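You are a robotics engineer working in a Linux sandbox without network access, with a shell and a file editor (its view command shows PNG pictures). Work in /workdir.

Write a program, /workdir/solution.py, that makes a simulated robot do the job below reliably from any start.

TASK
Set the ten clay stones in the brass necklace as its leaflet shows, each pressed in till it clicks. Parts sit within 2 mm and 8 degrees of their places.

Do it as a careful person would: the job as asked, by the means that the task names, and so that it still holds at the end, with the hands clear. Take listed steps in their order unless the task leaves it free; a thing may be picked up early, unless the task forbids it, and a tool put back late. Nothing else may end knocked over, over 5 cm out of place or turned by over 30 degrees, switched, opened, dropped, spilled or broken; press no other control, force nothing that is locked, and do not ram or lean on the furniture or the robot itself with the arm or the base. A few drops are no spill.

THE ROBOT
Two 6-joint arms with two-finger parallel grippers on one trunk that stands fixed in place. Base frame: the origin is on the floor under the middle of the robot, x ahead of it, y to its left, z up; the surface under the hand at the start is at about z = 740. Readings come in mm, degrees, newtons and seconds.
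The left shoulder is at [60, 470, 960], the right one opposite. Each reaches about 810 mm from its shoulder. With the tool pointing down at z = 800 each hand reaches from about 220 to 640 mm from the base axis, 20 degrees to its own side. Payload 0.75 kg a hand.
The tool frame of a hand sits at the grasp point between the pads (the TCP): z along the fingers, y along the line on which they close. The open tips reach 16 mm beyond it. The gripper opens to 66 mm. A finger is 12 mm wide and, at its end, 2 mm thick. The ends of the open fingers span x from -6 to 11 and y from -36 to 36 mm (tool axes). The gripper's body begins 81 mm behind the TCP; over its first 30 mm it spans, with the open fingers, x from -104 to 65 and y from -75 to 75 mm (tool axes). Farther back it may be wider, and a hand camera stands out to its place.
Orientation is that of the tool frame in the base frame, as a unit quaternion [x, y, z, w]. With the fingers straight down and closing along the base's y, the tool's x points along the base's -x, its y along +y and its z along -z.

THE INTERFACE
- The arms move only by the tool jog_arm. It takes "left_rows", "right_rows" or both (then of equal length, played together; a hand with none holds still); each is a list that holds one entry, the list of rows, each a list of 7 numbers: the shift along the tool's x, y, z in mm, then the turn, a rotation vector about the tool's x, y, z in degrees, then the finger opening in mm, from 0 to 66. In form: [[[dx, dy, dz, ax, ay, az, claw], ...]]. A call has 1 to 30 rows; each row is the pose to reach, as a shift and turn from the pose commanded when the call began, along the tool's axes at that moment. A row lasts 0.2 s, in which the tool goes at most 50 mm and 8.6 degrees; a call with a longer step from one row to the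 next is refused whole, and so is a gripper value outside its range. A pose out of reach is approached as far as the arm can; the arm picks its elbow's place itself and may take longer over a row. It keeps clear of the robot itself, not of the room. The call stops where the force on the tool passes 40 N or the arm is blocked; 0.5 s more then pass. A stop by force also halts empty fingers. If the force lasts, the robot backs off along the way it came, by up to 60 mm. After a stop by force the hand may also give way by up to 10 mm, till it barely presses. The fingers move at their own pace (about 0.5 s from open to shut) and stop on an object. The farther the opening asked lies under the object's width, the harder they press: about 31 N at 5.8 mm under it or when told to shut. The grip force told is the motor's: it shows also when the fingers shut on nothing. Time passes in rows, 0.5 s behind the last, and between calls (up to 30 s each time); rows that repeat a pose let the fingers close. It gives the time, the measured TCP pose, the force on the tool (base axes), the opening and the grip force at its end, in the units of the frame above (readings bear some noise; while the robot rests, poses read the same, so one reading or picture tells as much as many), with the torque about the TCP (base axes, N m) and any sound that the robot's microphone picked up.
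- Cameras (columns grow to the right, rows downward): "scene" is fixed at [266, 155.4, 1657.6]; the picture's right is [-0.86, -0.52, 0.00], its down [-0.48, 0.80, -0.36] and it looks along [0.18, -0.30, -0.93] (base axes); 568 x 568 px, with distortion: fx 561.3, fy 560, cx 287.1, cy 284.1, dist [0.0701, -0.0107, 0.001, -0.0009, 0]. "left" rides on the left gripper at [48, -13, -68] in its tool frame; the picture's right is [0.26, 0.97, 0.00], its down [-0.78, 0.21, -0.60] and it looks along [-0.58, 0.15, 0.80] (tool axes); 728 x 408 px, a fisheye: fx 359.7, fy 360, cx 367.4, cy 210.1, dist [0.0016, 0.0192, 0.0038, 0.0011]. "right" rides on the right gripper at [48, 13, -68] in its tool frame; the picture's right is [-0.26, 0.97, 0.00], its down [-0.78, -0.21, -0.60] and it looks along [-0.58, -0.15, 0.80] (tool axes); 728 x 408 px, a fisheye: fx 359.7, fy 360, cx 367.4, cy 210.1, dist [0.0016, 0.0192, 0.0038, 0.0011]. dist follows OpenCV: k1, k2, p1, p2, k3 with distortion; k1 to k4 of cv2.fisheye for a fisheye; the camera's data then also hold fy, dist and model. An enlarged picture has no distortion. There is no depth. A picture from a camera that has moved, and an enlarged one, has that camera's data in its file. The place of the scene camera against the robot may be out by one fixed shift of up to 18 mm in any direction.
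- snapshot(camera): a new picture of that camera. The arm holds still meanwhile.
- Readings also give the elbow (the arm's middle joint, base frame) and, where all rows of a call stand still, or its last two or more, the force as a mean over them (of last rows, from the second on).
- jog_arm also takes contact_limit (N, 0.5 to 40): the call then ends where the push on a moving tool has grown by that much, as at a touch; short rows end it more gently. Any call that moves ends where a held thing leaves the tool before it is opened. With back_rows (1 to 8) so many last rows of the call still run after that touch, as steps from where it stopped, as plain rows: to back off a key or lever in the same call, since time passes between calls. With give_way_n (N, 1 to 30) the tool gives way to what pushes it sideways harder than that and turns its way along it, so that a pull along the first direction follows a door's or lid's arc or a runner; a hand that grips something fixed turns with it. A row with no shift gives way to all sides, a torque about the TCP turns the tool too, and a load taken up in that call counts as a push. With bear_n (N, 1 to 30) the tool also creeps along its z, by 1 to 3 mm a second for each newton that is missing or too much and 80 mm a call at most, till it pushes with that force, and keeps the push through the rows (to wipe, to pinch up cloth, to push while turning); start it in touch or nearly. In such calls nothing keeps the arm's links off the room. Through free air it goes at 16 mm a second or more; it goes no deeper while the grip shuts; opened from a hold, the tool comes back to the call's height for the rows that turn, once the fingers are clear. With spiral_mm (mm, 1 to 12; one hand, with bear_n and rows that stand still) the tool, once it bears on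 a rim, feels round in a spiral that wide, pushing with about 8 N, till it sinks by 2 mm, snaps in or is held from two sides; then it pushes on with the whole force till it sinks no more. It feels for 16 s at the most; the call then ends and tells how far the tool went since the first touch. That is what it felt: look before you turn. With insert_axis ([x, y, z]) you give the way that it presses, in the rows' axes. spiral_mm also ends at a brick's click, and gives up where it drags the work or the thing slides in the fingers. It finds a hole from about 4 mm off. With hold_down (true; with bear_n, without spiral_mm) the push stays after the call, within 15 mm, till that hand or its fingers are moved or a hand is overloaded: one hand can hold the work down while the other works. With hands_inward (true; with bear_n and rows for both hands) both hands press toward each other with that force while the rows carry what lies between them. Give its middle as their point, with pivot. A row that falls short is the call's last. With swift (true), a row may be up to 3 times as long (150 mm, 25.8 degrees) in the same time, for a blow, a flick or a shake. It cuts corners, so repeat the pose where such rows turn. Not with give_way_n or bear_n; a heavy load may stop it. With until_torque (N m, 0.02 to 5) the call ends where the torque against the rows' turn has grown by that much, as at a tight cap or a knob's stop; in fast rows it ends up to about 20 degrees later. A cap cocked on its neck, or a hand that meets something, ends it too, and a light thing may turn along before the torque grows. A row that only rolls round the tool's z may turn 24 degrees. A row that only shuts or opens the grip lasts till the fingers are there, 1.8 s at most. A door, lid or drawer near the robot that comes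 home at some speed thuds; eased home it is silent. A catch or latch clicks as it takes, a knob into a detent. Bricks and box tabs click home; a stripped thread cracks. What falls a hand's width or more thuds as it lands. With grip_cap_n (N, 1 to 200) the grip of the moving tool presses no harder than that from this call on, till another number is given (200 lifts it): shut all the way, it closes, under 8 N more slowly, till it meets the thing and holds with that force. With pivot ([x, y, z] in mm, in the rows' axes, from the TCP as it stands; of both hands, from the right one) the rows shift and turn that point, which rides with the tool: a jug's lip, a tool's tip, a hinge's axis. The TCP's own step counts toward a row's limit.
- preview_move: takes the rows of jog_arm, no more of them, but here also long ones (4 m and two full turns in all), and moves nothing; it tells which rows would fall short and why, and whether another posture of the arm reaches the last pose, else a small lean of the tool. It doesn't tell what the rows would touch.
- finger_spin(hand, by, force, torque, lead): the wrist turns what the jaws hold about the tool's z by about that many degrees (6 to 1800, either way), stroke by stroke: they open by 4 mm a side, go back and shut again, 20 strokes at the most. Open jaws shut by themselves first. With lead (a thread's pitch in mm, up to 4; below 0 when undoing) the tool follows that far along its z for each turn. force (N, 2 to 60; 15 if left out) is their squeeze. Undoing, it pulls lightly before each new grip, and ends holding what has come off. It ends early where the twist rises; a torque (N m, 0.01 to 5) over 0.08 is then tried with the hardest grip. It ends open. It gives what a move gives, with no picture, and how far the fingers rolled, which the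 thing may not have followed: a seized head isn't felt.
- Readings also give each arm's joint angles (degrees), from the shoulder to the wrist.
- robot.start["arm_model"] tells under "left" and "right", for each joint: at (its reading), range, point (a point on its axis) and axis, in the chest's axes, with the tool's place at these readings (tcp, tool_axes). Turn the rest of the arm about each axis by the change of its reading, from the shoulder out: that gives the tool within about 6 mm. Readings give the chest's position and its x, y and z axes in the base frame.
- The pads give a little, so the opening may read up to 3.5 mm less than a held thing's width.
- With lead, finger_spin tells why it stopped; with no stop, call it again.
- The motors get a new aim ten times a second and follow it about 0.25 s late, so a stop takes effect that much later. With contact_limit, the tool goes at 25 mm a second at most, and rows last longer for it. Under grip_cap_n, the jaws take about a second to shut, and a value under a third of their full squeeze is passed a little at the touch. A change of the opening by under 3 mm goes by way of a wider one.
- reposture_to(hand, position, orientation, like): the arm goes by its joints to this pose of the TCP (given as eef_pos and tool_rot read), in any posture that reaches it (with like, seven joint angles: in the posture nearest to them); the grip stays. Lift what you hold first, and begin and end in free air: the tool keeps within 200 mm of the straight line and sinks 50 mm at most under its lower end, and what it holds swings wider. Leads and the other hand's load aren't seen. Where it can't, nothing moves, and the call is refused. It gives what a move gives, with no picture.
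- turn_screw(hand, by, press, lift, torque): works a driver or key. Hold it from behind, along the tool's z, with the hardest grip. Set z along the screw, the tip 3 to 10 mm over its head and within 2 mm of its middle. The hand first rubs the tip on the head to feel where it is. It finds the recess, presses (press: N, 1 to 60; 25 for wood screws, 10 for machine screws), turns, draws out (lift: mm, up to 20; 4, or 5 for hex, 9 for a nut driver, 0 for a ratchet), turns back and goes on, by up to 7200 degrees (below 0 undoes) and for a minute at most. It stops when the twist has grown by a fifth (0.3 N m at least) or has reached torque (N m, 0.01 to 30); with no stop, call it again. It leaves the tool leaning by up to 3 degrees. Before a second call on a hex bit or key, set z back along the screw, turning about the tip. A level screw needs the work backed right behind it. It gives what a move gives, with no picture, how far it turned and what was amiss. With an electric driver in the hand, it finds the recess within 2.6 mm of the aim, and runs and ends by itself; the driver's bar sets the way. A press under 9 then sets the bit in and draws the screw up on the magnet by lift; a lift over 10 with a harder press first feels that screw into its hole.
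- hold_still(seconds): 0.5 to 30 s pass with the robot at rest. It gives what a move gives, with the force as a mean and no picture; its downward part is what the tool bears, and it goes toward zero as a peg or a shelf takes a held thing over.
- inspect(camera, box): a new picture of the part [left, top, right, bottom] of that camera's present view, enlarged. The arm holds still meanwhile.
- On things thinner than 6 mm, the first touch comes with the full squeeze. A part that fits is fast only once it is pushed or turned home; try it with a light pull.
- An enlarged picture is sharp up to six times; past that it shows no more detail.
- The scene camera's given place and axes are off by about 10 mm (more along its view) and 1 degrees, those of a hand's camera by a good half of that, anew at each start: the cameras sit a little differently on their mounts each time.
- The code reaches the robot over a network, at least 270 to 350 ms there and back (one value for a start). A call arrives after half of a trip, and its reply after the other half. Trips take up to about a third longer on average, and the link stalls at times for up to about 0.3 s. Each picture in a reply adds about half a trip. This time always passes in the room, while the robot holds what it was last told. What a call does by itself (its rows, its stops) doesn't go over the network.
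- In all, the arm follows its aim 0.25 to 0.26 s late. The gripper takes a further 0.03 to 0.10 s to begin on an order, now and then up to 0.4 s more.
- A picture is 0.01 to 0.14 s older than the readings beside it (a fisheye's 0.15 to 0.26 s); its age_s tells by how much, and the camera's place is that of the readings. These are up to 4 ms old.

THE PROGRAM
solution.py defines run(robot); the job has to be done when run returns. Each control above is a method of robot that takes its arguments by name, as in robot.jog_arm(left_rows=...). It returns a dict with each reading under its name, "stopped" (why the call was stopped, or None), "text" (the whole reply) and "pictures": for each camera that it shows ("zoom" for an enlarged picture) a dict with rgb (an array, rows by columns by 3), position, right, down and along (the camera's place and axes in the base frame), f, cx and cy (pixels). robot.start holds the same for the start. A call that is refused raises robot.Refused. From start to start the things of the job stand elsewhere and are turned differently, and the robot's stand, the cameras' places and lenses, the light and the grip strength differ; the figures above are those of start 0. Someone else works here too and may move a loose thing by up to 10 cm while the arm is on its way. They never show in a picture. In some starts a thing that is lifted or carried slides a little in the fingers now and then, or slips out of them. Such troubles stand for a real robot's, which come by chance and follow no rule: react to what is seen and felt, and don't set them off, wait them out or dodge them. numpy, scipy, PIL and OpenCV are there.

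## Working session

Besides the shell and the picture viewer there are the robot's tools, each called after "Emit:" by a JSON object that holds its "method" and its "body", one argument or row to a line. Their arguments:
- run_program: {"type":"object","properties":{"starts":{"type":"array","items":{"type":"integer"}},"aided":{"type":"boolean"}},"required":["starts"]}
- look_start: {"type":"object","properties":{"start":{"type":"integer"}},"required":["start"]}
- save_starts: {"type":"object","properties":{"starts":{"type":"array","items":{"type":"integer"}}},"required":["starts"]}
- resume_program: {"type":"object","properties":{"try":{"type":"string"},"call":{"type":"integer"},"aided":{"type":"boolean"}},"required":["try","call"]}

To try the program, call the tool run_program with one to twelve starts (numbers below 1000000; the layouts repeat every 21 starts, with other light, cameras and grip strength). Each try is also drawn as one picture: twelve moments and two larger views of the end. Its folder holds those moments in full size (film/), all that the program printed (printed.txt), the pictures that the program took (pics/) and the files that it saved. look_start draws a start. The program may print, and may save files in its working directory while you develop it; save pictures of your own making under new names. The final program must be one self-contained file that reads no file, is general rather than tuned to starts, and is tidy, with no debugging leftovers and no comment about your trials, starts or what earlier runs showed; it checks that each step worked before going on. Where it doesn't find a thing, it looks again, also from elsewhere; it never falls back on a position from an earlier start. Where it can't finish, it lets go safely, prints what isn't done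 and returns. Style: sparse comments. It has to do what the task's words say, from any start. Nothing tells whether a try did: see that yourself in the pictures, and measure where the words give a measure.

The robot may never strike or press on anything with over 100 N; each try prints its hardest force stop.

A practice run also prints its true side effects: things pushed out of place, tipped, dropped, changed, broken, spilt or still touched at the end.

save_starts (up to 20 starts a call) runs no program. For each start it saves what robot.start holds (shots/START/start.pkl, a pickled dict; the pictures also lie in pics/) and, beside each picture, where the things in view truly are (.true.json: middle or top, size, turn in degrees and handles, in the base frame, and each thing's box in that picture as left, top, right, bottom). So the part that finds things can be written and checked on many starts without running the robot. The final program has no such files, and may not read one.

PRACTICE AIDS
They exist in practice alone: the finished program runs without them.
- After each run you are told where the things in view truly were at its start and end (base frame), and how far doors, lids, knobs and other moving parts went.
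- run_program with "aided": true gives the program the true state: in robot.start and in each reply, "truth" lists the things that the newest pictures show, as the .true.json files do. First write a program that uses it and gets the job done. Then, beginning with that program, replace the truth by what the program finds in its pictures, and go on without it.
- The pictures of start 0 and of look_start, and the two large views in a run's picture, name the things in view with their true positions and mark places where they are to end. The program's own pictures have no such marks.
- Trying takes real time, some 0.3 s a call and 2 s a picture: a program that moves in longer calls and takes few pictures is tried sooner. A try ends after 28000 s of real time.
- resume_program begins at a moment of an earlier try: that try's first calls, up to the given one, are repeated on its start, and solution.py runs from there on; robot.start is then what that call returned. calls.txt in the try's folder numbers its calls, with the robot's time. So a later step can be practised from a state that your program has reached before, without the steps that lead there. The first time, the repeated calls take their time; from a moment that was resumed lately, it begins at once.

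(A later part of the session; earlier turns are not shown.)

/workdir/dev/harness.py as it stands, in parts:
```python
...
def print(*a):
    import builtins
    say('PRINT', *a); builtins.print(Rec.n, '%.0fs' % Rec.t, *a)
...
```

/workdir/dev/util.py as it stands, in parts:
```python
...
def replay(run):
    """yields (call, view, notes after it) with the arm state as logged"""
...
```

```bash
cd /workdir && cat parts/80*; cat dev/harness.py
```

```text
RESTS = ((-88, 66), (-88, -66), (30, 0))
ATTEMPTS = 8


def clearance(room, most):
    """How far each finger stands off a stone that has so much room beside it."""
    return float(np.clip((room - 4) / 1.6, 2.5, most))


class Setter:
    """Carries one stone after the other to its setting and presses it in."""

    def __init__(self, bench):
        self.bench, self.necklace = bench, bench.necklace
        self.stone, self.hop, self.held, self.grip_width, self.clarity = None, None, None, 0.0, 0.0

    @property
    def arm(self):
        return self.bench.busy

    def stop(self, stone, pose, setting=None):
        return Stop(self.bench.arms, stone.kind, pose, self.bench.obstacles(stone, pose[2, 3]), setting)

    def rests(self, stone):
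        """Free places on the pad, where the stone can be put down and gripped anew."""
        taken = self.bench.obstacles(stone, PAD)
        poses = [self.bench.pad @ level(x, y, 0) for x, y in RESTS]
        return [self.stop(stone, pose) for pose in poses if norm(taken - pose[:2, 3], axis=1).min() > stone.kind.radius + 2]

    def route(self, stone, index):
        """The stone's first hop toward the setting."""
        goal = self.stop(stone, self.necklace.pose @ seat(index), index)
        return plan(self.bench.arms, stone.kind, self.stop(stone, stone.pose), goal, self.rests(stone))

    def against_seat(self, stone, index):
        return inv(self.necklace.pose @ seat(index)) @ stone.pose

    def in_cup(self, stone, index):
        offset = self.against_seat(stone, index)
        return (norm(offset[:2, 3]) < 2 and offset[2, 3] < 3.8 and tilt_of(offset) < 12
                and abs(wrap(yaw_of(offset), stone.kind.period)) < 5)

    def choose(self, indices):
        """The stone and the setting to do next, among the settings of one step."""
        kind = SETTINGS[indices[0]][0]
        stones = self.bench.stones(kind, len(indices))
        if not stones:
            raise Lost(f'no {kind.name} stone was found')
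        for stone in stones:
            for index in indices:
                if norm(self.against_seat(stone, index)[:2, 3]) < 2 * kind.radius:
                    return stone, index
        hops = [[self.route(stone, index) for index in indices] for stone in stones]
        costs = np.array([[hop.cost for hop in row] for row in hops])
        row, column = min(zip(*linear_sum_assignment(costs)),
                          key=lambda pair: (hops[pair[0]][pair[1]].arm is not self.arm, costs[pair]))
        return stones[row], indices[column]

    def lose(self, stone, reason):
        self.bench.forget(stone)
        raise Trouble(f'the {stone.kind.name} stone {reason}')

    def hover(self, stone, index, height):
        """Brings the hand that suits the stone's way above it."""
        hop = self.hop = self.route(stone, index)
        say('hop', stone.kind.name, index, hop.arm.side, 'cost %.1f' % hop.cost, hop.grip, hop.pitch, hop.turn, hop.stop.setting)  #dev
        if hop.cost >= BLOCKED:
            self.lose(stone, 'is out of reach')
        self.bench.use(hop.arm).opening = 50.0
        self.arm.travel(raised(hop.grasp(stone.pose), height))

    def approach(self, stone, index):
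        """Looks at the stone from close above, until the plan for it stands."""
        for _ in range(4):
            before = stone.pose
            self.hover(stone, index, 38)
            if stone not in self.bench.note_stones(self.arm.look(), stone.place, 110):
                self.lose(stone, 'is not where it was')
            room = self.stop(stone, stone.pose).room[self.hop.grip // 9]
            if (norm((stone.pose - before)[:2, 3]) < 8 and abs(wrap(yaw_of(stone.pose) - yaw_of(before))) < 12
                    and room > min(self.hop.start.room[self.hop.grip // 9] - 3, 14)):
                break
        return room

    def pick(self, stone, room):
        arm, kind, hop = self.arm, stone.kind, self.hop
        width = kind.width(hop.grip)
        arm.opening = width + 2 * clearance(room, 9)
        arm.move(raised(hop.grasp(stone.pose), 1.5))
        covariance = spread(3, 3, 1, 0.3, 0.3, 4) if tilt_of(stone.pose) < 4 else spread(3, 3, 2, 5, 5, 5)
        for tries in range(6):
            view = arm.look(NARROW)
            behind = inv(view.camera) @ self.necklace.pose if off_pad(self.bench.pad, stone.place) < 0 else None
            fit = fit_stone(view, kind, [inv(view.camera) @ stone.pose], covariance, 3, behind)
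            if not fit:
                self.lose(stone, 'is not between the fingers')
            goal = hop.grasp(view.camera @ fit.pose)
            miss = unscrew(inv(goal) @ arm.pose)
            height = arm.pose[2, 3] - goal[2, 3]
            say('pick', fit.matched, round(fit.share, 2), fit.change, 'miss', miss, 'h %.1f' % height)  #dev
            if (-1.3 - 0.1 * tries < height < 0.9 + 0.3 * tries and abs(miss[0]) < 1.7 + 0.25 * tries
                    and abs(miss[1]) < 2.5 and abs(miss[5]) < 4.6):
                break
            arm.nudge(goal, (4, 0, 16))
        else:
            raise Trouble(f'the fingers did not get round the {kind.name} stone')
        arm.grip(0)
        say('width', arm.width, width)  #dev
        if not width - 4.5 < arm.width < width + 2:
            raise Trouble(f'the grip on the {kind.name} stone failed')
        in_hand = arm.mount @ fit.pose
        across = apply(in_hand, lift(kind.outline, 5))[:, 1]
        self.held = inv(arm.mount) @ frame((0, -(across.min() + across.max()) / 2, 0)) @ in_hand
        self.stone, self.grip_width = stone, arm.width

    def holding(self):
        return self.held is not None and self.arm.width > self.grip_width - 4

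    def carry(self, spot):
        """Holds the stone above a spot, given against the necklace."""
        goal = self.necklace.pose @ raised(spot, 24) @ inv(self.arm.mount @ self.held)
        self.arm.travel(goal, goal[2, 3])

    def see_held(self, view, afresh):
        """Measures the stone in the fingers afresh, or follows it only where it has slid."""
        kind, behind = self.stone.kind, inv(view.camera) @ self.necklace.pose
        if not self.holding():
            raise Trouble(f'the {kind.name} stone has left the fingers')
        fit = fit_stone(view, kind, [self.held], spread(0.8, 0.8, 0.6, 1, 1, 2), 1.5, behind)
        if not fit or fit.share < (0.85 if afresh else self.clarity - 0.1):
            guesses = tipped([self.held], 12) + [self.held @ frame(shift) for shift in 2.5 * np.vstack([np.eye(3), -np.eye(3)])]
            fit = better(fit, fit_stone(view, kind, guesses, spread(2, 2, 2, 5, 5, 5), 3, behind))
        say('held', fit and (fit.matched, round(fit.share, 2), unscrew(inv(self.held) @ fit.pose)))  #dev
        if afresh and not fit:
            raise Trouble(f'the {kind.name} stone was not seen in the fingers')
        if afresh:
            self.held, self.clarity = fit.pose, fit.share
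        elif fit and fit.share > self.clarity - 0.1 and norm(apply(fit.pose - self.held, kind.body), axis=1).max() > 1:
            say('SLID')  #dev
            self.held = fit.pose

    def sight(self, spot, afresh=False, free=True):
        """The held stone's pose against a spot of the necklace. None where the necklace is not seen."""
        view = self.arm.look(MIDDLE)
        self.see_held(view, afresh)
        fit = self.necklace.measure(view, apply(self.held, self.stone.kind.body))
        if not fit:
            return None
        if free:
            self.necklace.learn(view, fit)
        offset = inv(fit.pose @ spot) @ self.held
        say('rel', unscrew(offset), 'neck', fit.matched, round(fit.share, 2), fit.change)  #dev
        return offset

    def steer(self, offset, height, free=True):
        arm = self.arm
        in_hand = arm.mount @ self.held
        arm.nudge(arm.pose @ in_hand @ inv(offset) @ frame((0, 0, height)) @ inv(in_hand), in_hand[:3, 3], free)

    def enter(self, spot):
        """Lines the held stone up over the cup and lowers it. True once it is inside the rim."""
        offset = self.sight(spot, afresh=True)
        for tries in range(8):
            if offset is None:
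                return False
            if offset[2, 3] < 10.5 and norm(offset[:2, 3]) < 0.65 + 0.13 * tries and norm(unscrew(offset)[3:]) < 2 + 0.3 * tries:
                break
            self.steer(offset, np.clip(offset[2, 3], 7, 8.5), free=offset[2, 3] > 5.5)
            offset = self.sight(spot, free=offset[2, 3] > 5.5)
        for _ in range(4):
            if offset is None or norm(offset[:2, 3]) > 4:
                return False
            if offset[2, 3] < (4.2 if norm(offset[:2, 3]) < 1.1 else 3.6):
                return True
            self.steer(offset, 2.3, free=False)
            offset = self.sight(spot, free=False)
        return offset is not None and offset[2, 3] < 4.6 and norm(offset[:2, 3]) < 1.5

    def insert(self, spot):
        self.carry(spot)
        for _ in range(3):
            if self.enter(spot):
                return
            self.arm.move(raised(self.arm.pose, 12))
            self.necklace.loosen(1, 0.7)
            if not self.necklace.found:
                self.necklace.loosen(60, 15)
                self.bench.find_necklace(((280, 0),), apply(self.held, self.stone.kind.body))
                self.carry(spot)
        raise Trouble(f'the {self.stone.kind.name} stone did not enter its setting')

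    def release(self):
        arm, stone, hop = self.arm, self.stone, self.hop
        stone.pose, stone.jammed = arm.pose @ arm.mount @ self.held, False
        self.held = None
        arm.grip(stone.kind.width(hop.grip) + 2 * clearance(hop.stop.room[(hop.turn + hop.grip) // 9 % len(YAWS)], 7))
        arm.move(raised(arm.pose, 16))

    def set_down(self):
        """Puts the held stone on the table or the pad, where its hop ends."""
        target = self.hop.stop.pose @ level(0, 0, 0, self.hop.turn)
        self.carry(inv(self.necklace.pose) @ target)
        for tries in range(5):
            view = self.arm.look(NARROW)
            self.see_held(view, not tries and self.clarity == 0)
            offset = inv(target) @ view.camera @ self.held
            say('down', unscrew(offset))  #dev
            if offset[2, 3] < 1.5:
                break
            self.steer(offset, 0, free=False)
        self.release()
        self.stone.pose = target

    def examine(self, stone, index):
        """Looks at a stone that lies at its setting. Gives the seat's pose as this arm sees it."""
        kind = stone.kind
        self.necklace.loosen(1, 0.7)
        view = self.arm.look(MIDDLE)
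        guess = inv(view.camera) @ stone.pose
        necklace = self.necklace.measure(view, apply(guess, kind.body))
        if not necklace:
            raise Trouble('the setting was not seen')
        self.necklace.learn(view, necklace)
        turn = yaw_of(self.against_seat(stone, index))
        spot = necklace.pose @ seat(index, turn - wrap(turn, kind.period))
        mask = self.necklace.mask(view, necklace.pose, index)
        fit = fit_stone(view, kind, [spot @ frame((0, 0, z)) for z in (0.5, 2)], spread(0.5, 0.5, 1.2, 2, 2, 2), 1.5, necklace.pose, mask)
        if not fit or fit.share < 0.85:
            fit = better(fit, fit_stone(view, kind, tipped([guess], 12), spread(2, 2, 2, 5, 5, 5), 3, necklace.pose, mask))
        say('seated', fit and (fit.matched, round(fit.share, 2), unscrew(inv(spot) @ fit.pose)), 'neck', necklace.matched, round(necklace.share, 2), necklace.change)  #dev
        if not fit:
            self.lose(stone, 'is not at its setting')
        stone.pose = self.necklace.pose @ inv(necklace.pose) @ fit.pose
        if not self.in_cup(stone, index):
            raise Trouble(f'the {kind.name} stone lies askew on its setting')
        return view.camera @ spot

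    def press(self, stone, index):
        """Presses on the stone with the closed fingertips until it clicks."""
        arm, clicks = self.arm, self.bench.clicks
        top = apply(self.examine(stone, index), stone.kind.middle + (0, 0, STONE_HEIGHT))
        tip = np.array([3.65 - 4.9 * np.clip(arm.pose[2, 0] / 0.05, -1, 1), 0, 16])
        before = len(clicks)
        arm.grip(0)
        arm.nudge(frame(top - apply(arm.pose, tip)) @ arm.pose, tip, free=False)
        for force in (8, 6, 6):
            arm.lean(force, tip)
            say('press', force, arm.reply[arm.side + '_wrist_force'], apply(arm.pose, tip) - top)  #dev
            if clicks[before:][-1:] == ['snap']:
                break
        arm.move(raised(arm.pose, 20))
        self.necklace.loosen(1, 0.7)
        if clicks[before:][-1:] != ['snap']:
            arm.grip(44)
            self.examine(stone, index)
            if self.against_seat(stone, index)[2, 3] > 0.8 and clicks.count('snap') - clicks.count('pop') <= len(self.necklace.filled):
                stone.jammed = True
                raise Trouble(f'the {stone.kind.name} stone did not click')
        turn = yaw_of(self.against_seat(stone, index))
        self.necklace.filled[index] = seat(index, turn if stone.kind.petal_length else 0)
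        self.bench.loose.remove(stone)
        say('SET', index, clicks[before:])  #dev

    def set_stone(self, stone, index):
        if self.in_cup(stone, index) and not stone.jammed:
            self.hover(stone, index, 18)
            return self.press(stone, index)
        for _ in range(4):
            self.clarity = 0.0
            self.pick(stone, self.approach(stone, index))
            if self.hop.stop.setting is not None:
                self.insert(level(*SETTINGS[index][1:], 0, self.hop.turn))
                self.release()
                return self.press(stone, index)
            self.set_down()
        raise Trouble(f'the {stone.kind.name} stone could not be turned for its setting')

    def clear_hand(self):
        """Puts down a stone that is still held, notes where a lost one fell, and lifts the open hand."""
        arm, stone, hop = self.arm, self.stone, self.hop
        if self.holding():
            arm.move(raised(arm.pose, 15))
            stops = [hop.start] if hop.start.pose[2, 3] < PAD - 6 else self.rests(stone) or [hop.start]
            self.hop = hop.redirected(self.bench.arms, stops)
            return self.set_down()
        if self.held is not None:
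            stone.pose, self.held = arm.pose @ arm.mount @ self.held, None
            self.bench.forget(stone)
        elif arm.opening == 0 and arm.width > 3:
            arm.grip(min(arm.width + 8, 66))
        arm.move(raised(arm.pose, 30))

    def do_step(self, kind):
        failures, troubled = 0, False
        while indices := [index for index in settings_for(kind) if index not in self.necklace.filled]:
            try:
                if troubled:
                    self.clear_hand()
                if not self.necklace.found:
                    self.arm.opening = 62.0
                    self.necklace.loosen(60, 15)
                    self.bench.find_necklace(((300, 0), (210, 40)))
                troubled = False
                self.set_stone(*self.choose(indices))
            except Trouble as trouble:
                failures, troubled = failures + 1, True
                if failures == ATTEMPTS or isinstance(trouble, Lost):
                    raise
                print(f'Trying again: {trouble}.')

    def review(self, by_ear):
        """Looks the necklace over. Stones that may not sit fast count as loose again. True if there are none."""
        filled, clicks = self.necklace.filled, self.bench.clicks
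        doubtful = set(filled)
        self.arm.opening = 62.0
        for stand in ((270, 0), (230, 45), (230, -45)) + SPARE_STANDS:
            view, necklace = self.bench.view_necklace(*stand)
            for index in list(doubtful) if necklace else []:
                fit = fit_stone(view, SETTINGS[index][0], [necklace.pose @ filled[index]], spread(0.5, 0.5, 0.7, 1, 1, 2), 1.5,
                                necklace.pose, self.necklace.mask(view, necklace.pose, index))
                say('review', index, fit and (fit.matched, round(fit.share, 2), fit.change))  #dev
                if fit and norm(fit.change[:3]) < 2:
                    doubtful.remove(index)
            if not doubtful:
                break
        if by_ear and clicks.count('snap') - clicks.count('pop') < len(filled):
            doubtful = set(filled)
        for index in doubtful:
            self.bench.loose.append(Stone(SETTINGS[index][0], self.necklace.pose @ filled.pop(index)))
        return not doubtful


def run(robot):
    bench = Bench(robot)
    setter = Setter(bench)
    try:
        bench.prepare()
        for last in (False, False, True):
            for kind in KINDS:
                setter.do_step(kind)
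            if last or setter.review(by_ear=True):
                break
    except (Trouble, robot.Refused) as trouble:
        print(f'Stopped: {trouble}.')
    for _ in range(3):
        try:
            setter.clear_hand()
            bench.park()
            break
        except (Trouble, robot.Refused) as trouble:
            print(f'While leaving: {trouble}.')
    missing = [kind.name for index, (kind, _, _) in enumerate(SETTINGS) if index not in bench.necklace.filled]
    print('Not set: ' + ', '.join(missing) + '.' if missing else 'All ten stones are set.')


# ---- development harness
import pickle, time, traceback
np.set_printoptions(suppress=True, linewidth=250, precision=2)
LOG = []
class Rec:
    n = 0; t = 0.
    def __init__(s, robot):
        s.r = robot; s.start = robot.start; s.Refused = robot.Refused; LOG.append(('start', {}, robot.start))
    def __getattr__(s, n):
        def f(**k):
            Rec.n += 1
            r = getattr(s.r, n)(**k); Rec.t = r.get('time_s', Rec.t); q = r
            if n == 'inspect':
                p = dict(r['pictures']['zoom']); p['rgb'] = cv2.imencode('.jpg', p['rgb'], [cv2.IMWRITE_JPEG_QUALITY, 97])[1]; q = dict(r, pictures={'zoom': p})
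            LOG.append((n, k, q)); return r
        return f
def note(*a): LOG.append(('note', a[0], pickle.loads(pickle.dumps(a[1:]))))
SAID = []
def say(*a):
    SAID.append(' '.join(str(x) for x in (Rec.n, '%.0fs' % Rec.t) + a))
def print(*a):
    import builtins
    say('PRINT', *a); builtins.print(Rec.n, '%.0fs' % Rec.t, *a)
job = run
def run(robot):
    try: job(Rec(robot))
    finally:
        pickle.dump(LOG, open('log.pkl', 'wb')); open('said.txt', 'w').write('\n'.join(SAID) + '\n')
```

```bash
cd /workdir && cat dev/util.py dev/t20.py dev/t29.py dev/t28.py
```

```text
import sys,pickle,glob; sys.path.insert(0,'/workdir/dev')
from lib import *
np.set_printoptions(suppress=True, linewidth=220, precision=2)
def load(run):
    L=pickle.load(open(glob.glob(f'/workdir/runs/{run}*/log.pkl')[0],'rb')); return L
def pic(r):
    p=dict(r['pictures']['zoom'])
    if p['rgb'].ndim<3: p['rgb']=cv2.imdecode(p['rgb'],1)
    return p
class Fake:
    def __init__(s,L): s.start=L[0][2]
def draw(v,pts,im=None,col=(0,0,255),size=None):
    if im is None: im=np.ascontiguousarray(np.clip(255*(v.rgb[...,::-1]/255)**.7,0,255).astype('u1'))
    for u in v.project(pts): cv2.circle(im,tuple(int(round(x*8)) for x in np.clip(u,-9000,9000)),10,col,-1,cv2.LINE_AA,3)
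    return im
def sheet(ims,cols,w,name='v/a.png'):
    ims=[cv2.resize(i,(w,w),interpolation=cv2.INTER_AREA) for i in ims]; ims+=[0*ims[0]]*(-len(ims)%cols)
    cv2.imwrite('/workdir/'+name,np.vstack([np.hstack(ims[i:i+cols]) for i in range(0,len(ims),cols)]))

def replay(run):
    """yields (call, view, notes after it) with the arm state as logged"""
    L=load(run); arms={s:Arm(Fake(L),s,[]) for s in('left','right')}; i=0; out={}; cur=None
    for j,(n,k,r) in enumerate(L):
        if n not in('note','start'): i+=1; cur=None
        if n=='inspect':
            cur=out[i]=dict(pic=r,side=k['camera'],box=k['box'],notes=[],arms=arms)
        elif n=='note' and cur is not None and k!='follow':
            if k=='look': cur['look']=r
            else: cur['notes'].append((k,r))
    return L,out
def view(e):
    import copy
    a=copy.copy(e['arms'][e['side']]); _,a.joints,a.errors,a.mount,a.gain,a.width,a.aim=e['look'][:7]
    return View(pic(e['pic']),a)
def notes(e,k): return [r for kk,r in e['notes'] if kk==k]
from util import *
ims=[]; cache={}
for a in sys.argv[1:]:
    run,cs=a.split(':'); L,V=replay(run)
    for c in map(int,cs.split(',')):
        e=V[c]; v=view(e); im=draw(v,np.zeros((0,3)))
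        for r in notes(e,'neckfit')[-1:]:
            draw(v,apply(r[0],np.vstack([c_ for c_,_ in CUPS])),im); print(c,'neck',r[1:4])
        for r in notes(e,'stonefit'):
            k=[k for k in KINDS if k.name==r[0]][0]
            p=stone_edges(v,k,v.clear,r[5]).shape(r[1])[0]; draw(v,apply(r[1],p),im,(0,255,0)); print(c,r[0],r[2],round(r[3],2))
        for f in fingers(FINGER_TIP,v.opening): draw(v,apply(inv(v.arm.mount),f),im,(255,255,0))
        cv2.putText(im,f'{run} {c}',(10,30),0,.8,(255,255,255),2); ims.append(im)
sheet(ims,3,640)
from util import *
import re
for run in sys.argv[1:]:
    L,V=replay(run); said=open(glob.glob(f'/workdir/runs/{run}*/said.txt')[0]).read().split('\n')
    def tiph(v,pose):
        T=np.vstack(fingers(FINGER_TIP,v.opening)); return apply(inv(pose)@inv(v.arm.mount),T)[:,2].min()
    for i,l in enumerate(said):
        if ' width ' not in l: continue
        cp=int(said[i-1].split()[0]); v=view(V[cp]); f=notes(V[cp],'stonefit')[-1]
        kin=apply(v.camera@inv(v.arm.mount),np.vstack(fingers(FINGER_TIP,v.opening)))[:,2].min()-740
        hop=[x for x in said[:i] if ' hop ' in x][-1].split()
        rest=said[i+1:]; end=next(j for j,x in enumerate(rest) if re.search('seated|PRINT|hop',x))
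        hs=[int(x.split()[0]) for x in rest[:end] if ' held ' in x]; rel=[x for x in rest[:end] if ' rel ' in x]
        H=[tiph(view(V[c]),notes(V[c],'stonefit')[0][1]) for c in hs[:3]]
        z=[re.findall(r'-?\d+\.\d*',x.split('rel')[1])[2] for x in rel[-3:]]
        se=re.findall(r'-?\d+\.\d*',rest[end].split('[')[1])[2] if 'seated (' in rest[end] else rest[end].split('PRINT')[-1][-25:]
        print(run[-7:],cp,f[0][:6],v.arm.side[0],'pitch',hop[-3].rjust(3),'kin %.1f pick %.1f'%(kin,tiph(v,f[1])),'held',np.array(H).round(1),'z',z,len(rel),se)
from util import *
import time
L,V=replay('011')
for c,e in V.items():
    if e['box'][0]!=160 or c<13 or 16<c<24 : continue
    v=view(e); nk=level(491,-38,PAD,-1); pad=level(494,-41,PAD)
    N=notes(e,'neckfit')
    if N and N[0][2]>.6: nk=v.camera@N[0][0]
    t=time.time(); ray=v.camera[:3,2]; ctr=v.camera[:3,3]+ray*(TABLE-v.camera[2,3])/ray[2]
    g=Ground(v,ctr,230,746); out=[]
    for k in KINDS:
        for p in g.stones(k,pad,nk): out.append(f'{k.name[:5]} {p[0,3]:.0f} {p[1,3]:.0f} {p[2,3]:.1f} y{wrap(yaw_of(p),k.period):.0f} t{tilt_of(p):.0f}')
    print(c,v.arm.side[0],round(time.time()-t,1),'|'.join(out))
```

```bash
cd /workdir/dev && python3 t29.py 012_start1/ 012_start16 012_start5 012_start9 012_start25 2>&1 | cut -c1-170
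```

```text
Traceback (most recent call last):
  File "/workdir/dev/t29.py", line 4, in <module>
    L,V=replay(run); said=open(glob.glob(f'/workdir/runs/{run}*/said.txt')[0]).read().split('\n')
        ~~~~~~^^^^^
  File "/workdir/dev/util.py", line 22, in replay
    L=load(run); arms={s:Arm(Fake(L),s,[]) for s in('left','right')}; i=0; out={}; cur=None
  File "/workdir/dev/util.py", line 5, in load
    L=pickle.load(open(glob.glob(f'/workdir/runs/{run}*/log.pkl')[0],'rb')); return L
                       ~~~~~~~~~~~~~~~~~~~~~~~~~~~~~~~~~~~~~~~~~~^^^
IndexError: list index out of range
```

```bash
cd /workdir/dev && sed -i "s#glob.glob(f'/workdir/runs/{run}\*/log.pkl')\[0\]#sorted(glob.glob(f'/workdir/runs/{run}*/log.pkl'))[0]#" util.py && sed -i "s#glob.glob(f'/workdir/runs/{run}\*/said.txt')\[0\]#sorted(glob.glob(f'/workdir/runs/{run}*/said.txt'))[0]#" t29.py && python3 t29.py 012_start1 012_start16 012_start5 012_start9 012_start25 2>&1 | cut -c1-170
```

```text
_start1 38 large  r pitch   4 kin 2.8 pick 3.7 held [3.4 3.3 3.3] z ['9.', '8.84', '2.29'] 8 0.6
_start1 68 small  r pitch  12 kin 1.7 pick 3.8 held [3.5 3.4 3.4] z ['6.33', '6.18', '1.94'] 4 0.47
_start1 97 small  l pitch   0 kin 5.1 pick 4.8 held [4.6 4.5 4.5] z ['9.56', '6.67', '2.35'] 6 0.87
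_start1 131 pink s l pitch  12 kin 2.1 pick 2.4 held [3.6 3.8 3.7] z ['7.15', '6.39', '3.57'] 8 1.87
_start1 164 pink s r pitch   8 kin 2.3 pick 3.1 held [2.4 2.1 2.2] z ['6.84', '6.59', '3.26'] 5 1.54
_start1 186 teal o r pitch   4 kin 3.6 pick 4.4 held [3.6 3.6 3.5] z ['6.07', '4.94', '2.84'] 4 1.43
_start1 216 teal o l pitch   0 kin 4.5 pick 4.5 held [3.8 3.7 3.8] z ['16.55', '10.1', '2.39'] 3 0.22
_start1 241 yellow l pitch  -4 kin 3.8 pick 3.7 held [3.7 3.7 3.6] z ['5.93', '4.38', '2.63'] 5 1.51
_start1 267 yellow r pitch   0 kin 2.9 pick 3.7 held [4.  4.3 4.4] z ['6.57', '5.44', '3.14'] 5 1.02
_start1 292 purple r pitch  -8 kin 2.0 pick 3.9 held [3.2 2.9 3.1] z ['24.74', '7.17', '3.18'] 3 0.63
start16 41 large  r pitch   4 kin 2.2 pick 2.9 held [2.9 3.  2.9] z ['7.81', '3.75', '3.18'] 5 0.35
start16 65 small  r pitch   8 kin 1.1 pick 2.9 held [3.1 3.2 3.3] z ['6.2', '5.89', '3.89'] 5 0.69
start16 91 small  l pitch   0 kin 3.2 pick 4.2 held [3.9 3.8 3.9] z ['19.31', '7.61', '1.91'] 3 0.54
start16 111 pink s l pitch   8 kin 2.9 pick 3.3 held [5.  5.1 5.2] z ['18.48', '8.08', '3.36'] 3 1.9
start16 136 pink s r pitch -12 kin 3.5 pick 3.9 held [6.3 6.3 6.4] z ['24.04', '9.25', '3.96'] 3 1.39
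start16 173 teal o l pitch   0 kin 4.3 pick 4.1 held [3.4 3.3 3.2] z ['6.81', '6.2', '3.53'] 4 1.26
start16 199 teal o r pitch  24 kin 0.7 pick 4.4 held [ 3.3 -0.  -0.5] z ['6.81', '6.68', '3.65'] 5 2.26
start16 224 yellow r pitch   4 kin 3.1 pick 3.5 held [3.8 3.7 3.9] z ['6.18', '5.69', '2.37'] 5 0.42
start16 251 yellow l pitch  -8 kin 4.2 pick 3.9 held [3.9 3.9 3.9] z ['9.76', '6.72', '2.82'] 5 1.47
start16 276 purple r pitch  28 kin -0.0 pick 2.4 held [2.4 1.1 1.4] z ['4.97', '5.', '5.01'] 21 id not enter its setting.
start16 333 purple r pitch  28 kin 0.4 pick 2.3 held [1.5 1.4 1.3] z ['4.96', '5.', '4.99'] 23 id not enter its setting.
start16 394 purple r pitch  28 kin 0.6 pick 2.4 held [1.5 1.3 1.2] z ['5.16', '5.16', '5.17'] 25 id not enter its setting.
start16 461 purple r pitch  28 kin 0.6 pick 2.3 held [1.4 1.1 1. ] z ['5.21', '5.18', '5.17'] 20 id not enter its setting.
start16 521 purple r pitch  28 kin 2.6 pick 4.2 held [3.2 2.9 2.9] z ['8.63', '4.5', '3.44'] 5 2.83
_start5 38 large  r pitch   8 kin 2.4 pick 3.5 held [3.2 3.2 3.2] z ['9.62', '9.37', '2.07'] 6 0.63
_start5 64 small  r pitch   8 kin 2.2 pick 3.8 held [3.5 3.4 3.3] z ['6.73', '6.68', '2.77'] 4 0.78
_start5 93 small  l pitch -12 kin 4.4 pick 4.6 held [4.6 4.6 4.6] z ['8.99', '7.18', '2.91'] 4 1.26
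_start5 117 pink s l pitch -12 kin 4.2 pick 4.1 held [3.6 3.6 3.6] z ['8.12', '7.82', '3.75'] 11 2.12
_start5 157 pink s r pitch   0 kin 2.8 pick 2.4 held [2.2 1.9 3.1] z ['26.12', '9.28', '3.24'] 3 1.57
_start5 187 teal o r pitch  -8 kin 0.9 pick 2.0 held [3.1 2.9 2.9] z ['6.61', '6.48', '2.99'] 5 1.55
_start5 232 teal o r pitch  36 kin 0.5 pick 4.2 held [3.3 1.1 1.3] z ['4.39', '4.38', '4.37'] 22 2.13
_start5 293 yellow r pitch   0 kin 4.2 pick 4.5 held [4.1 4.1 4.2] z ['19.34', '8.23', '2.88'] 3 0.93
_start5 313 yellow r pitch  16 kin 1.9 pick 3.3 held [3.5 3.6 3.7] z ['7.96', '4.82', '2.67'] 10 0.14
_start5 354 purple l pitch -20 kin 5.1 pick 4.5 held [4.2 4.1 4.1] z ['8.19', '5.88', '3.19'] 4 1.94
_start9 41 large  r pitch   0 kin 2.0 pick 3.1 held [2.9 3.  3. ] z ['10.03', '7.91', '3.02'] 6 0.96
_start9 67 small  r pitch   8 kin 2.9 pick 4.4 held [4.4 4.4 4.4] z ['7.35', '6.72', '2.66'] 4 0.89
_start9 94 small  l pitch  -8 kin 2.3 pick 2.5 held [1.9 1.7 1.7] z ['20.1', '10.09', '3.57'] 3 0.95
_start9 117 pink s l pitch  -8 kin 4.1 pick 3.9 held [3.6 3.5 3. ] z ['19.07', '8.24', '2.46'] 3 0.16
_start9 144 pink s r pitch -16 kin 1.6 pick 2.4 held [1.1 1.  0.9] z ['5.2', '5.16', '5.17'] 22 id not enter its setting.
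_start9 210 pink s r pitch -12 kin 5.3 pick 4.4 held [3.6 3.5 3.4] z ['8.35', '7.23', '3.62'] 4 2.07
_start9 232 teal o r pitch   0 kin 2.8 pick 2.6 held [1.8 1.5 1.5] z ['7.24', '6.84', '4.03'] 5 1.56
_start9 262 teal o l pitch -12 kin 3.5 pick 3.2 held [2.9 2.5 2.9] z ['22.02', '9.72', '2.59'] 3 1.23
_start9 282 yellow l pitch -16 kin 5.2 pick 4.4 held [4.8 5.1 5. ] z ['12.15', '6.15', '3.1'] 4 1.29
_start9 310 yellow r pitch   0 kin 3.5 pick 3.6 held [3.9 2.1 2.1] z ['10.65', '8.68', '3.36'] 4 0.58
_start9 334 purple l pitch   8 kin 3.4 pick 3.4 held [2.4 2.3 2.4] z ['8.08', '4.64', '3.29'] 4 2.01
start25 37 large  r pitch  -4 kin 1.9 pick 3.0 held [3. 3. 3.] z ['7.51', '7.09', '3.02'] 6 1.11
start25 63 small  r pitch   0 kin 2.3 pick 3.6 held [3.2 3.1 3.1] z ['19.88', '8.61', '2.32'] 3 1.13
start25 85 small  l pitch -16 kin 3.5 pick 3.3 held [2.8 2.6 2.6] z ['10.24', '7.33', '3.17'] 4 1.15
start25 106 pink s l pitch  16 kin 3.4 pick 3.6 held [2.2 2.  2. ] z ['7.09', '4.51', '3.73'] 5 1.76
start25 131 pink s r pitch   0 kin 2.5 pick 3.5 held [2.9 2.8 2.8] z ['8.98', '8.86', '2.97'] 4 1.56
start25 151 teal o r pitch   4 kin 2.7 pick 4.0 held [3.5 3.3 3.4] z ['6.19', '5.65', '2.88'] 5 1.58
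start25 178 teal o l pitch  20 kin 1.1 pick 4.0 held [2.4 0.4 0.4] z ['4.12', '4.08', '4.1'] 19  -0.41  0.11 -0.21  1.23]
start25 229 teal o l pitch -20 kin 19.3 pick 4.1 held [3.2 2.9 3.2] z ['24.9', '9.59', '2.62'] 3 1.55
start25 261 yellow l pitch -24 kin 3.4 pick 3.1 held [3.  3.7 3.7] z ['5.02', '5.4', '2.4'] 5 1.18
start25 287 yellow r pitch -12 kin 4.1 pick 4.2 held [4.1 4.  3.9] z ['6.39', '6.48', '4.'] 4 1.06
start25 313 purple l pitch -24 kin 3.7 pick 3.1 held [4.2 4.3 4.2] z ['6.42', '6.81', '3.68'] 4 1.79
```

```bash
cd /workdir/dev && grep -n "hop teal" -A22 ../runs/012_start16/said.txt | sed -n 22,50p | cut -c1-200; python3 t20.py 012_start16:199,202,204,276 012_start25:178,181
```

```text
122-197 326s pick 99 0.82 [-0.55 -0.29  0.77 -0.21  0.02 -0.7 ] miss [-0.91  0.03 -3.38  0.59 -0.41 -0.86] h 2.7
123-199 328s pick 95 0.79 [-0.07 -0.45 -0.49 -0.18 -0.01  1.13] miss [ 1.06  0.31 -0.35 -0.23  0.42  1.7 ] h 0.8
124-200 330s width 14.6 15.9987411579815
125-202 334s held (49, 0.98, [ 0.48, -0.9 ,  3.75, -9.03, -5.74, -1.9 ]))
126-202 334s rel [ 1.84 -0.14 29.29 -8.21 -5.78 -1.76] neck 254 0.9 [ 0.43  1.06 -0.06 -0.37 -0.27 -0.09]
127-204 336s held (45, 0.9, [-0.13, -0.13, -0.47,  0.06, -0.03, -1.55]))
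128-204 336s rel [ 1.44  0.22  9.46 -0.31 -0.35 -0.27] neck 201 0.78 [-0.12 -0.11 -0.13 -0.41 -0.2   0.05]
129-206 338s held (43, 0.86, [ 0.05, -0.09,  0.04,  0.05,  0.02, -1.29]))
130-206 338s rel [-0.75 -0.94  6.81 -0.14  0.48 -0.11] neck 209 0.8 [ 0.17  0.37 -0.02 -0.32 -0.16  0.06]
131-208 340s held (48, 0.98, [-0.07, -0.16,  0.15,  0.07,  0.  , -1.7 ]))
132-208 340s rel [ 0.01  0.03  6.68  0.3   0.34 -0.14] neck 219 0.82 [-0.28  0.11 -0.14 -0.26 -0.13  0.1 ]
133-210 342s held (48, 1.0, [-0.81, -0.93, -0.69, -7.95,  6.62, -5.01]))
134-210 342s SLID
135-210 342s rel [-0.38 -0.35  3.65 -7.51  6.92 -5.06] neck 213 0.83 [-0.03 -0.03 -0.08 -0.13 -0.09  0.06]
136-213 346s seated (100, 1.0, [-0.04, -0.23,  2.26, -0.13,  0.19,  4.04])) neck 318 0.84 [ 1.19 -5.89 -0.01 -0.08 -0.05 -2.44]
137-216 351s    !! snap None
138-216 351s press 8 [10.5, 11.5, 3.7] [ 1.89 -0.86  1.73]
139-217 352s SET 6 ['snap']
140-217 352s hop yellow round 8 right cost 0.6 135 4 252 8
141-220 360s stones [('yello', 512.1, -300.9, 740.1, -2.3, 0.0)]
142-222 363s pick 120 1.0 [ 0.29  0.4  -0.37 -0.04 -0.01 -0.15] miss [ 1.08 -0.14 -2.89  0.21 -0.03 -0.11] h 3.0
199 teal oval 95 0.79
202 neck (254, np.float64(0.900709219858156), array([ 0.43,  1.06, -0.06, -0.37, -0.27, -0.09]))
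202 teal oval 40 0.82
202 teal oval 49 0.98
204 neck (201, np.float64(0.7790697674418605), array([-0.12, -0.11, -0.13, -0.41, -0.2 ,  0.05]))
204 teal oval 45 0.9
276 purple teardrop 119 0.99
178 teal oval 105 0.88Traceback (most recent call last):
  File "/workdir/dev/t20.py", line 6, in <module>
    e=V[c]; v=view(e); im=draw(v,np.zeros((0,3)))
      ~^^^
KeyError: 181
```

```bash
cd /workdir/dev && grep -n "^17[0-9] \|^18[0-9] " ../runs/012_start25/said.txt | cut -c1-200 | head -20; python3 t20.py 012_start16:199,202,204,276 012_start25:178,183
```

```text
114:170 268s SET 6 ['snap']
115:170 268s hop teal oval 5 left cost 3.0 0 20 180 5
116:174 281s stones [('teal ', 426.6, 126.6, 736.7, 12.1, 0.2)]
117:176 284s pick 96 0.8 [ 0.45  0.51 -0.64  0.3   0.04 -2.13] miss [ 3.59 -2.16 -2.15  0.64 -0.15 -2.18] h 3.2
118:178 285s pick 105 0.88 [ 0.28 -0.02  0.16  0.27  0.04 -1.71] miss [-1.3  -0.23 -1.15 -0.01 -1.29  0.08] h 0.6
119:179 287s width 14.7 15.9987411579815
120:182 297s held (56, 0.98, [-1.4 , -0.25,  3.21, -5.25,  2.34,  1.98]))
121:182 297s rel [-2.91  2.37 31.77 -4.37  3.1   2.23] neck 147 0.9 [-0.28 -1.01  0.26  0.03 -0.08  0.16]
122:184 299s held (54, 0.95, [-0.02, -0.03,  0.03,  0.25, -0.14, -1.15]))
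123:184 299s rel [ 0.6   1.68  8.96 -1.01 -0.26  1.09] neck 107 0.78 [0.23 0.1  0.43 0.11 0.01 0.02]
124:186 301s held (54, 0.96, [ 0.03,  0.01, -0.05,  0.14, -0.5 , -1.  ]))
125:186 301s rel [ 1.76 -0.85  5.3  -1.09 -1.14  0.32] neck 95 0.75 [ 0.33 -0.21  0.41  0.05  0.11  0.18]
126:188 303s held (55, 0.96, [ 0.03, -0.  , -0.14,  0.11, -0.61, -1.3 ]))
127:188 303s rel [ 1.17 -1.18  4.88 -1.2  -1.    0.23] neck 97 0.75 [ 0.29 -0.17  0.5   0.05  0.12  0.18]
199 teal oval 95 0.79
202 neck (254, np.float64(0.900709219858156), array([ 0.43,  1.06, -0.06, -0.37, -0.27, -0.09]))
202 teal oval 40 0.82
202 teal oval 49 0.98
204 neck (201, np.float64(0.7790697674418605), array([-0.12, -0.11, -0.13, -0.41, -0.2 ,  0.05]))
204 teal oval 45 0.9
276 purple teardrop 119 0.99
178 teal oval 105 0.88Traceback (most recent call last):
  File "/workdir/dev/t20.py", line 6, in <module>
    e=V[c]; v=view(e); im=draw(v,np.zeros((0,3)))
      ~^^^
KeyError: 183
```

```bash
cd /workdir/dev && python3 t20.py 012_start16:199,202,276 012_start25:178,182,184
```

```text
199 teal oval 95 0.79
202 neck (254, np.float64(0.900709219858156), array([ 0.43,  1.06, -0.06, -0.37, -0.27, -0.09]))
202 teal oval 40 0.82
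202 teal oval 49 0.98
276 purple teardrop 119 0.99
178 teal oval 105 0.88
182 neck (147, np.float64(0.8963414634146342), array([-0.28, -1.01,  0.26,  0.03, -0.08,  0.16]))
182 teal oval 34 0.6
182 teal oval 56 0.98
184 neck (107, np.float64(0.781021897810219), array([0.23, 0.1 , 0.43, 0.11, 0.01, 0.02]))
184 teal oval 54 0.95
```

View /workdir/v/a.png

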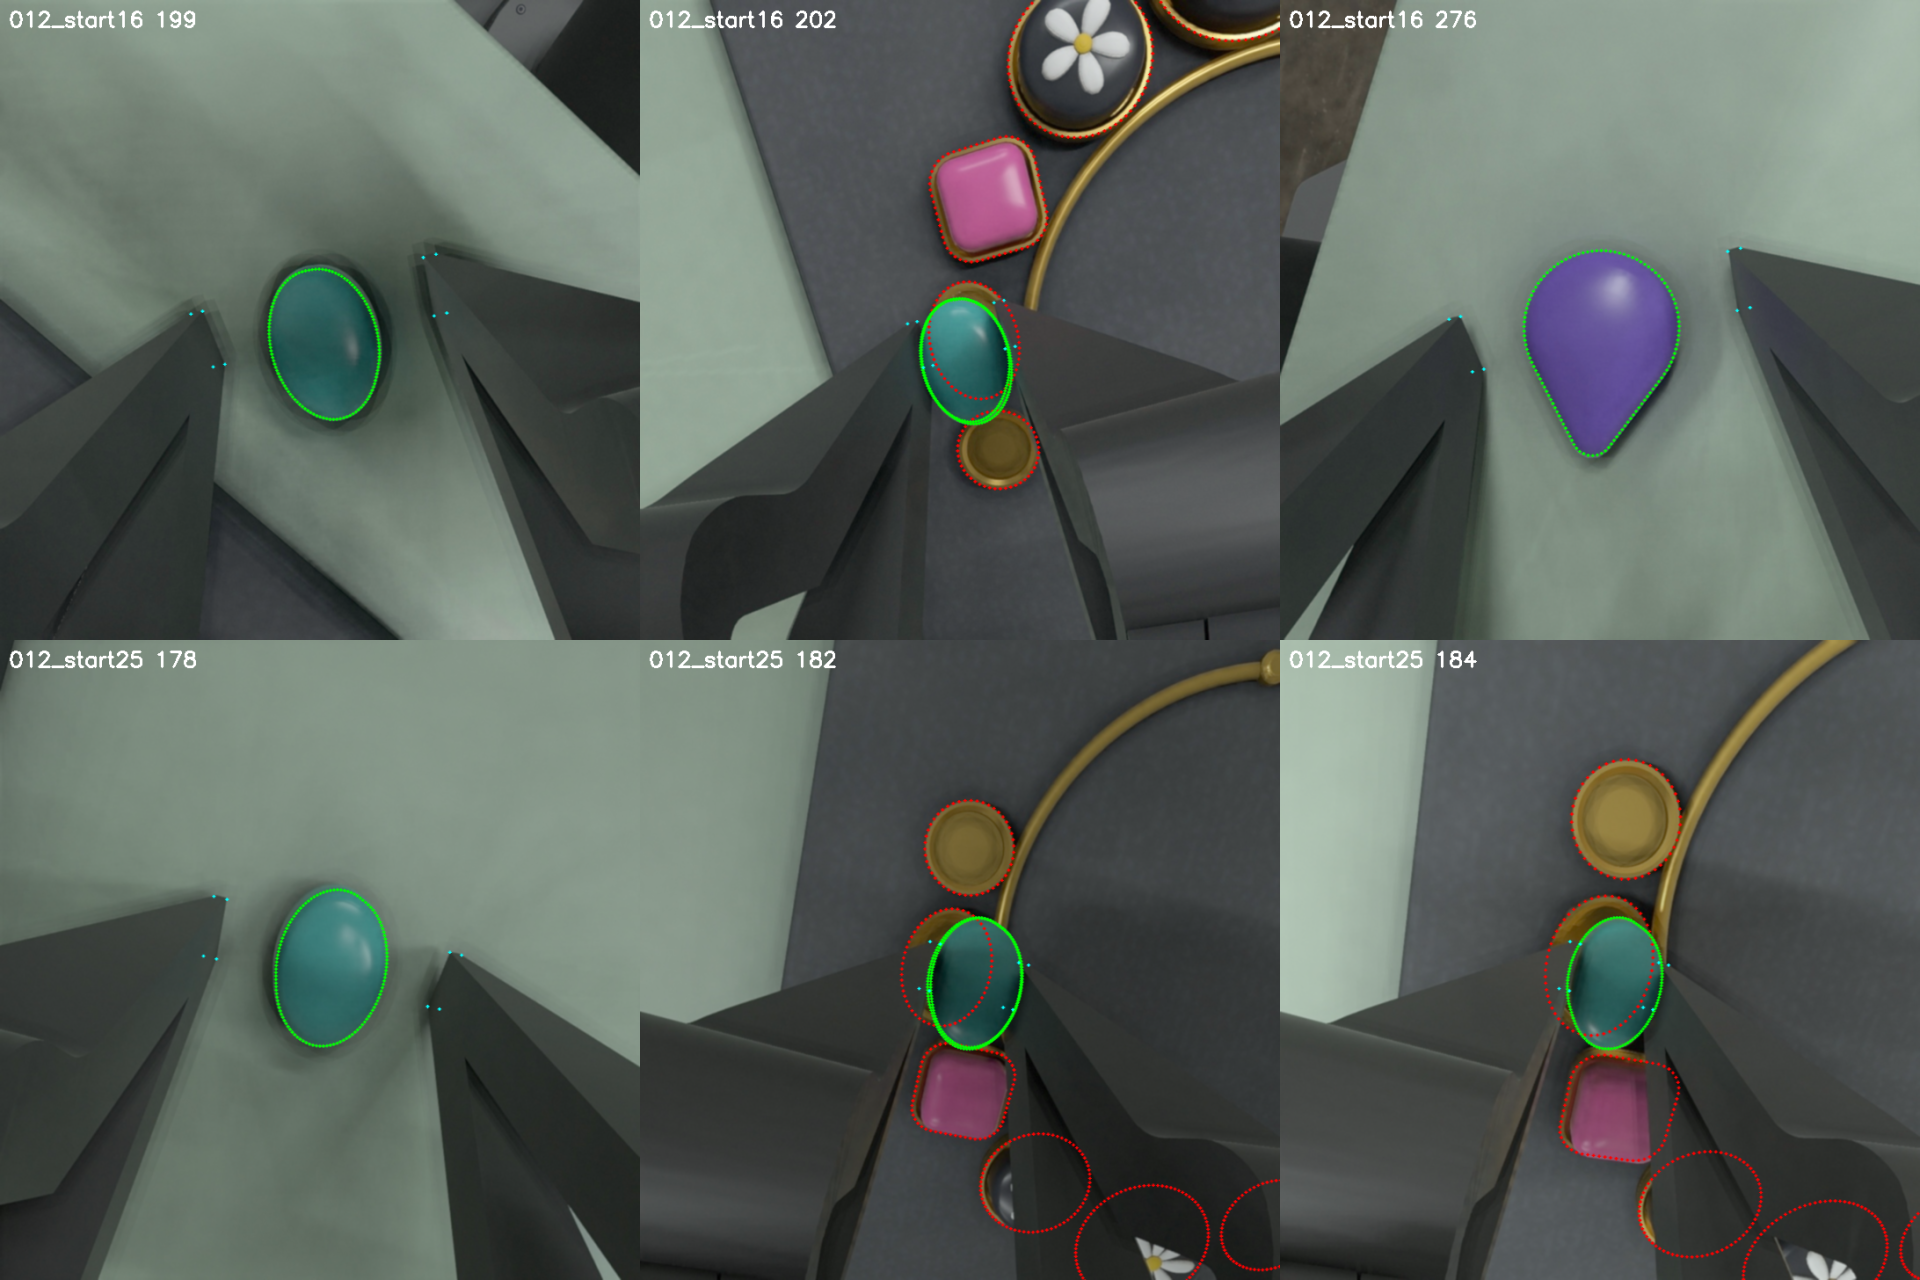

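```bash
cd /workdir/dev && grep -n "yello" ../runs/012_start25/said.txt | cut -c1-260 | head -30; ls ../runs/012_start25; python3 - <<'E'
from util import *
L,V=replay('012_start25'); print([c for c in V if 236<c<262])
E
```

```text
4:14 30s stones [('small', 534.9, 181.4, 739.8, 35.0, 0.0), ('pink ', 376.3, 119.7, 737.2, 70.0, 0.0), ('teal ', 427.8, 120.6, 737.7, 7.1, 0.1), ('yello', 486.9, 225.2, 740.0, -1.6, 0.0), ('purpl', 613.5, 165.4, 737.9, 32.3, 0.2)]
5:16 35s stones [('small', 534.8, 180.3, 739.8, 35.1, 0.0), ('yello', 486.5, 224.3, 739.9, -0.1, 0.1), ('purpl', 611.9, 164.0, 737.2, 34.4, 0.1)]
9:31 68s stones [('large', 482.0, -296.1, 740.0, -4.0, 0.1), ('small', 456.4, -210.1, 739.6, 33.8, 0.0), ('pink ', 373.4, -246.6, 737.0, 38.5, 0.1), ('teal ', 340.2, -191.3, 736.6, 90.2, 0.1), ('yello', 534.9, -197.7, 740.0, -0.6, 0.0)]
11:33 72s stones [('large', 482.7, -295.9, 739.1, -4.1, 0.1), ('yello', 535.0, -197.2, 739.9, 2.1, 0.0)]
32:59 104s stones [('small', 457.3, -209.7, 739.0, 33.9, 0.0), ('yello', 534.9, -197.7, 740.5, 5.2, 0.1)]
47:81 139s stones [('small', 533.4, 185.5, 739.5, 36.1, 0.1), ('yello', 484.2, 228.1, 740.6, 4.2, 0.0)]
178:243 373s hop yellow round 7 left cost 2.7 261 -24 72 7
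179:246 382s stones [('yello', 444.4, 210.7, 740.3, 7.5, 0.1)]
180:246 382s PRINT Trying again: the yellow round stone is not where it was.
181:247 384s hop yellow round 7 left cost 2.8 27 -24 306 7
183:250 394s PRINT Trying again: the yellow round stone is not where it was.
184:254 402s stones [('yello', 408.1, 193.1, 740.0, -1.1, 0.0)]
185:254 402s hop yellow round 7 left cost 2.8 36 -24 297 7
186:257 409s stones [('yello', 407.9, 192.3, 740.7, -5.2, 0.1)]
204:279 438s hop yellow round 8 right cost 0.7 27 -12 0 8
205:283 449s stones [('yello', 535.5, -198.8, 740.4, 5.9, 0.0)]
calls.txt
film
film.png
log.pkl
pics
printed.txt
said.txt
solution.py
[239, 246, 250, 254, 257, 259, 261]
```

```bash
cd /workdir/dev && python3 t20.py 012_start25:246,250,254; sed -n 240,256p ../runs/012_start25/calls.txt | cut -c1-150
```

```text
246 yellow round 120 1.0
254 yellow round 119 0.99
240 368.7 s jog_arm
241 369.9 s jog_arm
242 371.4 s jog_arm
243 372.9 s jog_arm
244 378.2 s jog_arm
245 381.5 s jog_arm
246 381.9 s inspect
247 383.6 s jog_arm
248 388.9 s jog_arm
249 393.6 s jog_arm
250 393.9 s inspect
251 395.6 s jog_arm
252 400.7 s jog_arm
253 402.0 s jog_arm
254 402.4 s inspect
255 408.0 s jog_arm
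256 409.2 s jog_arm
```

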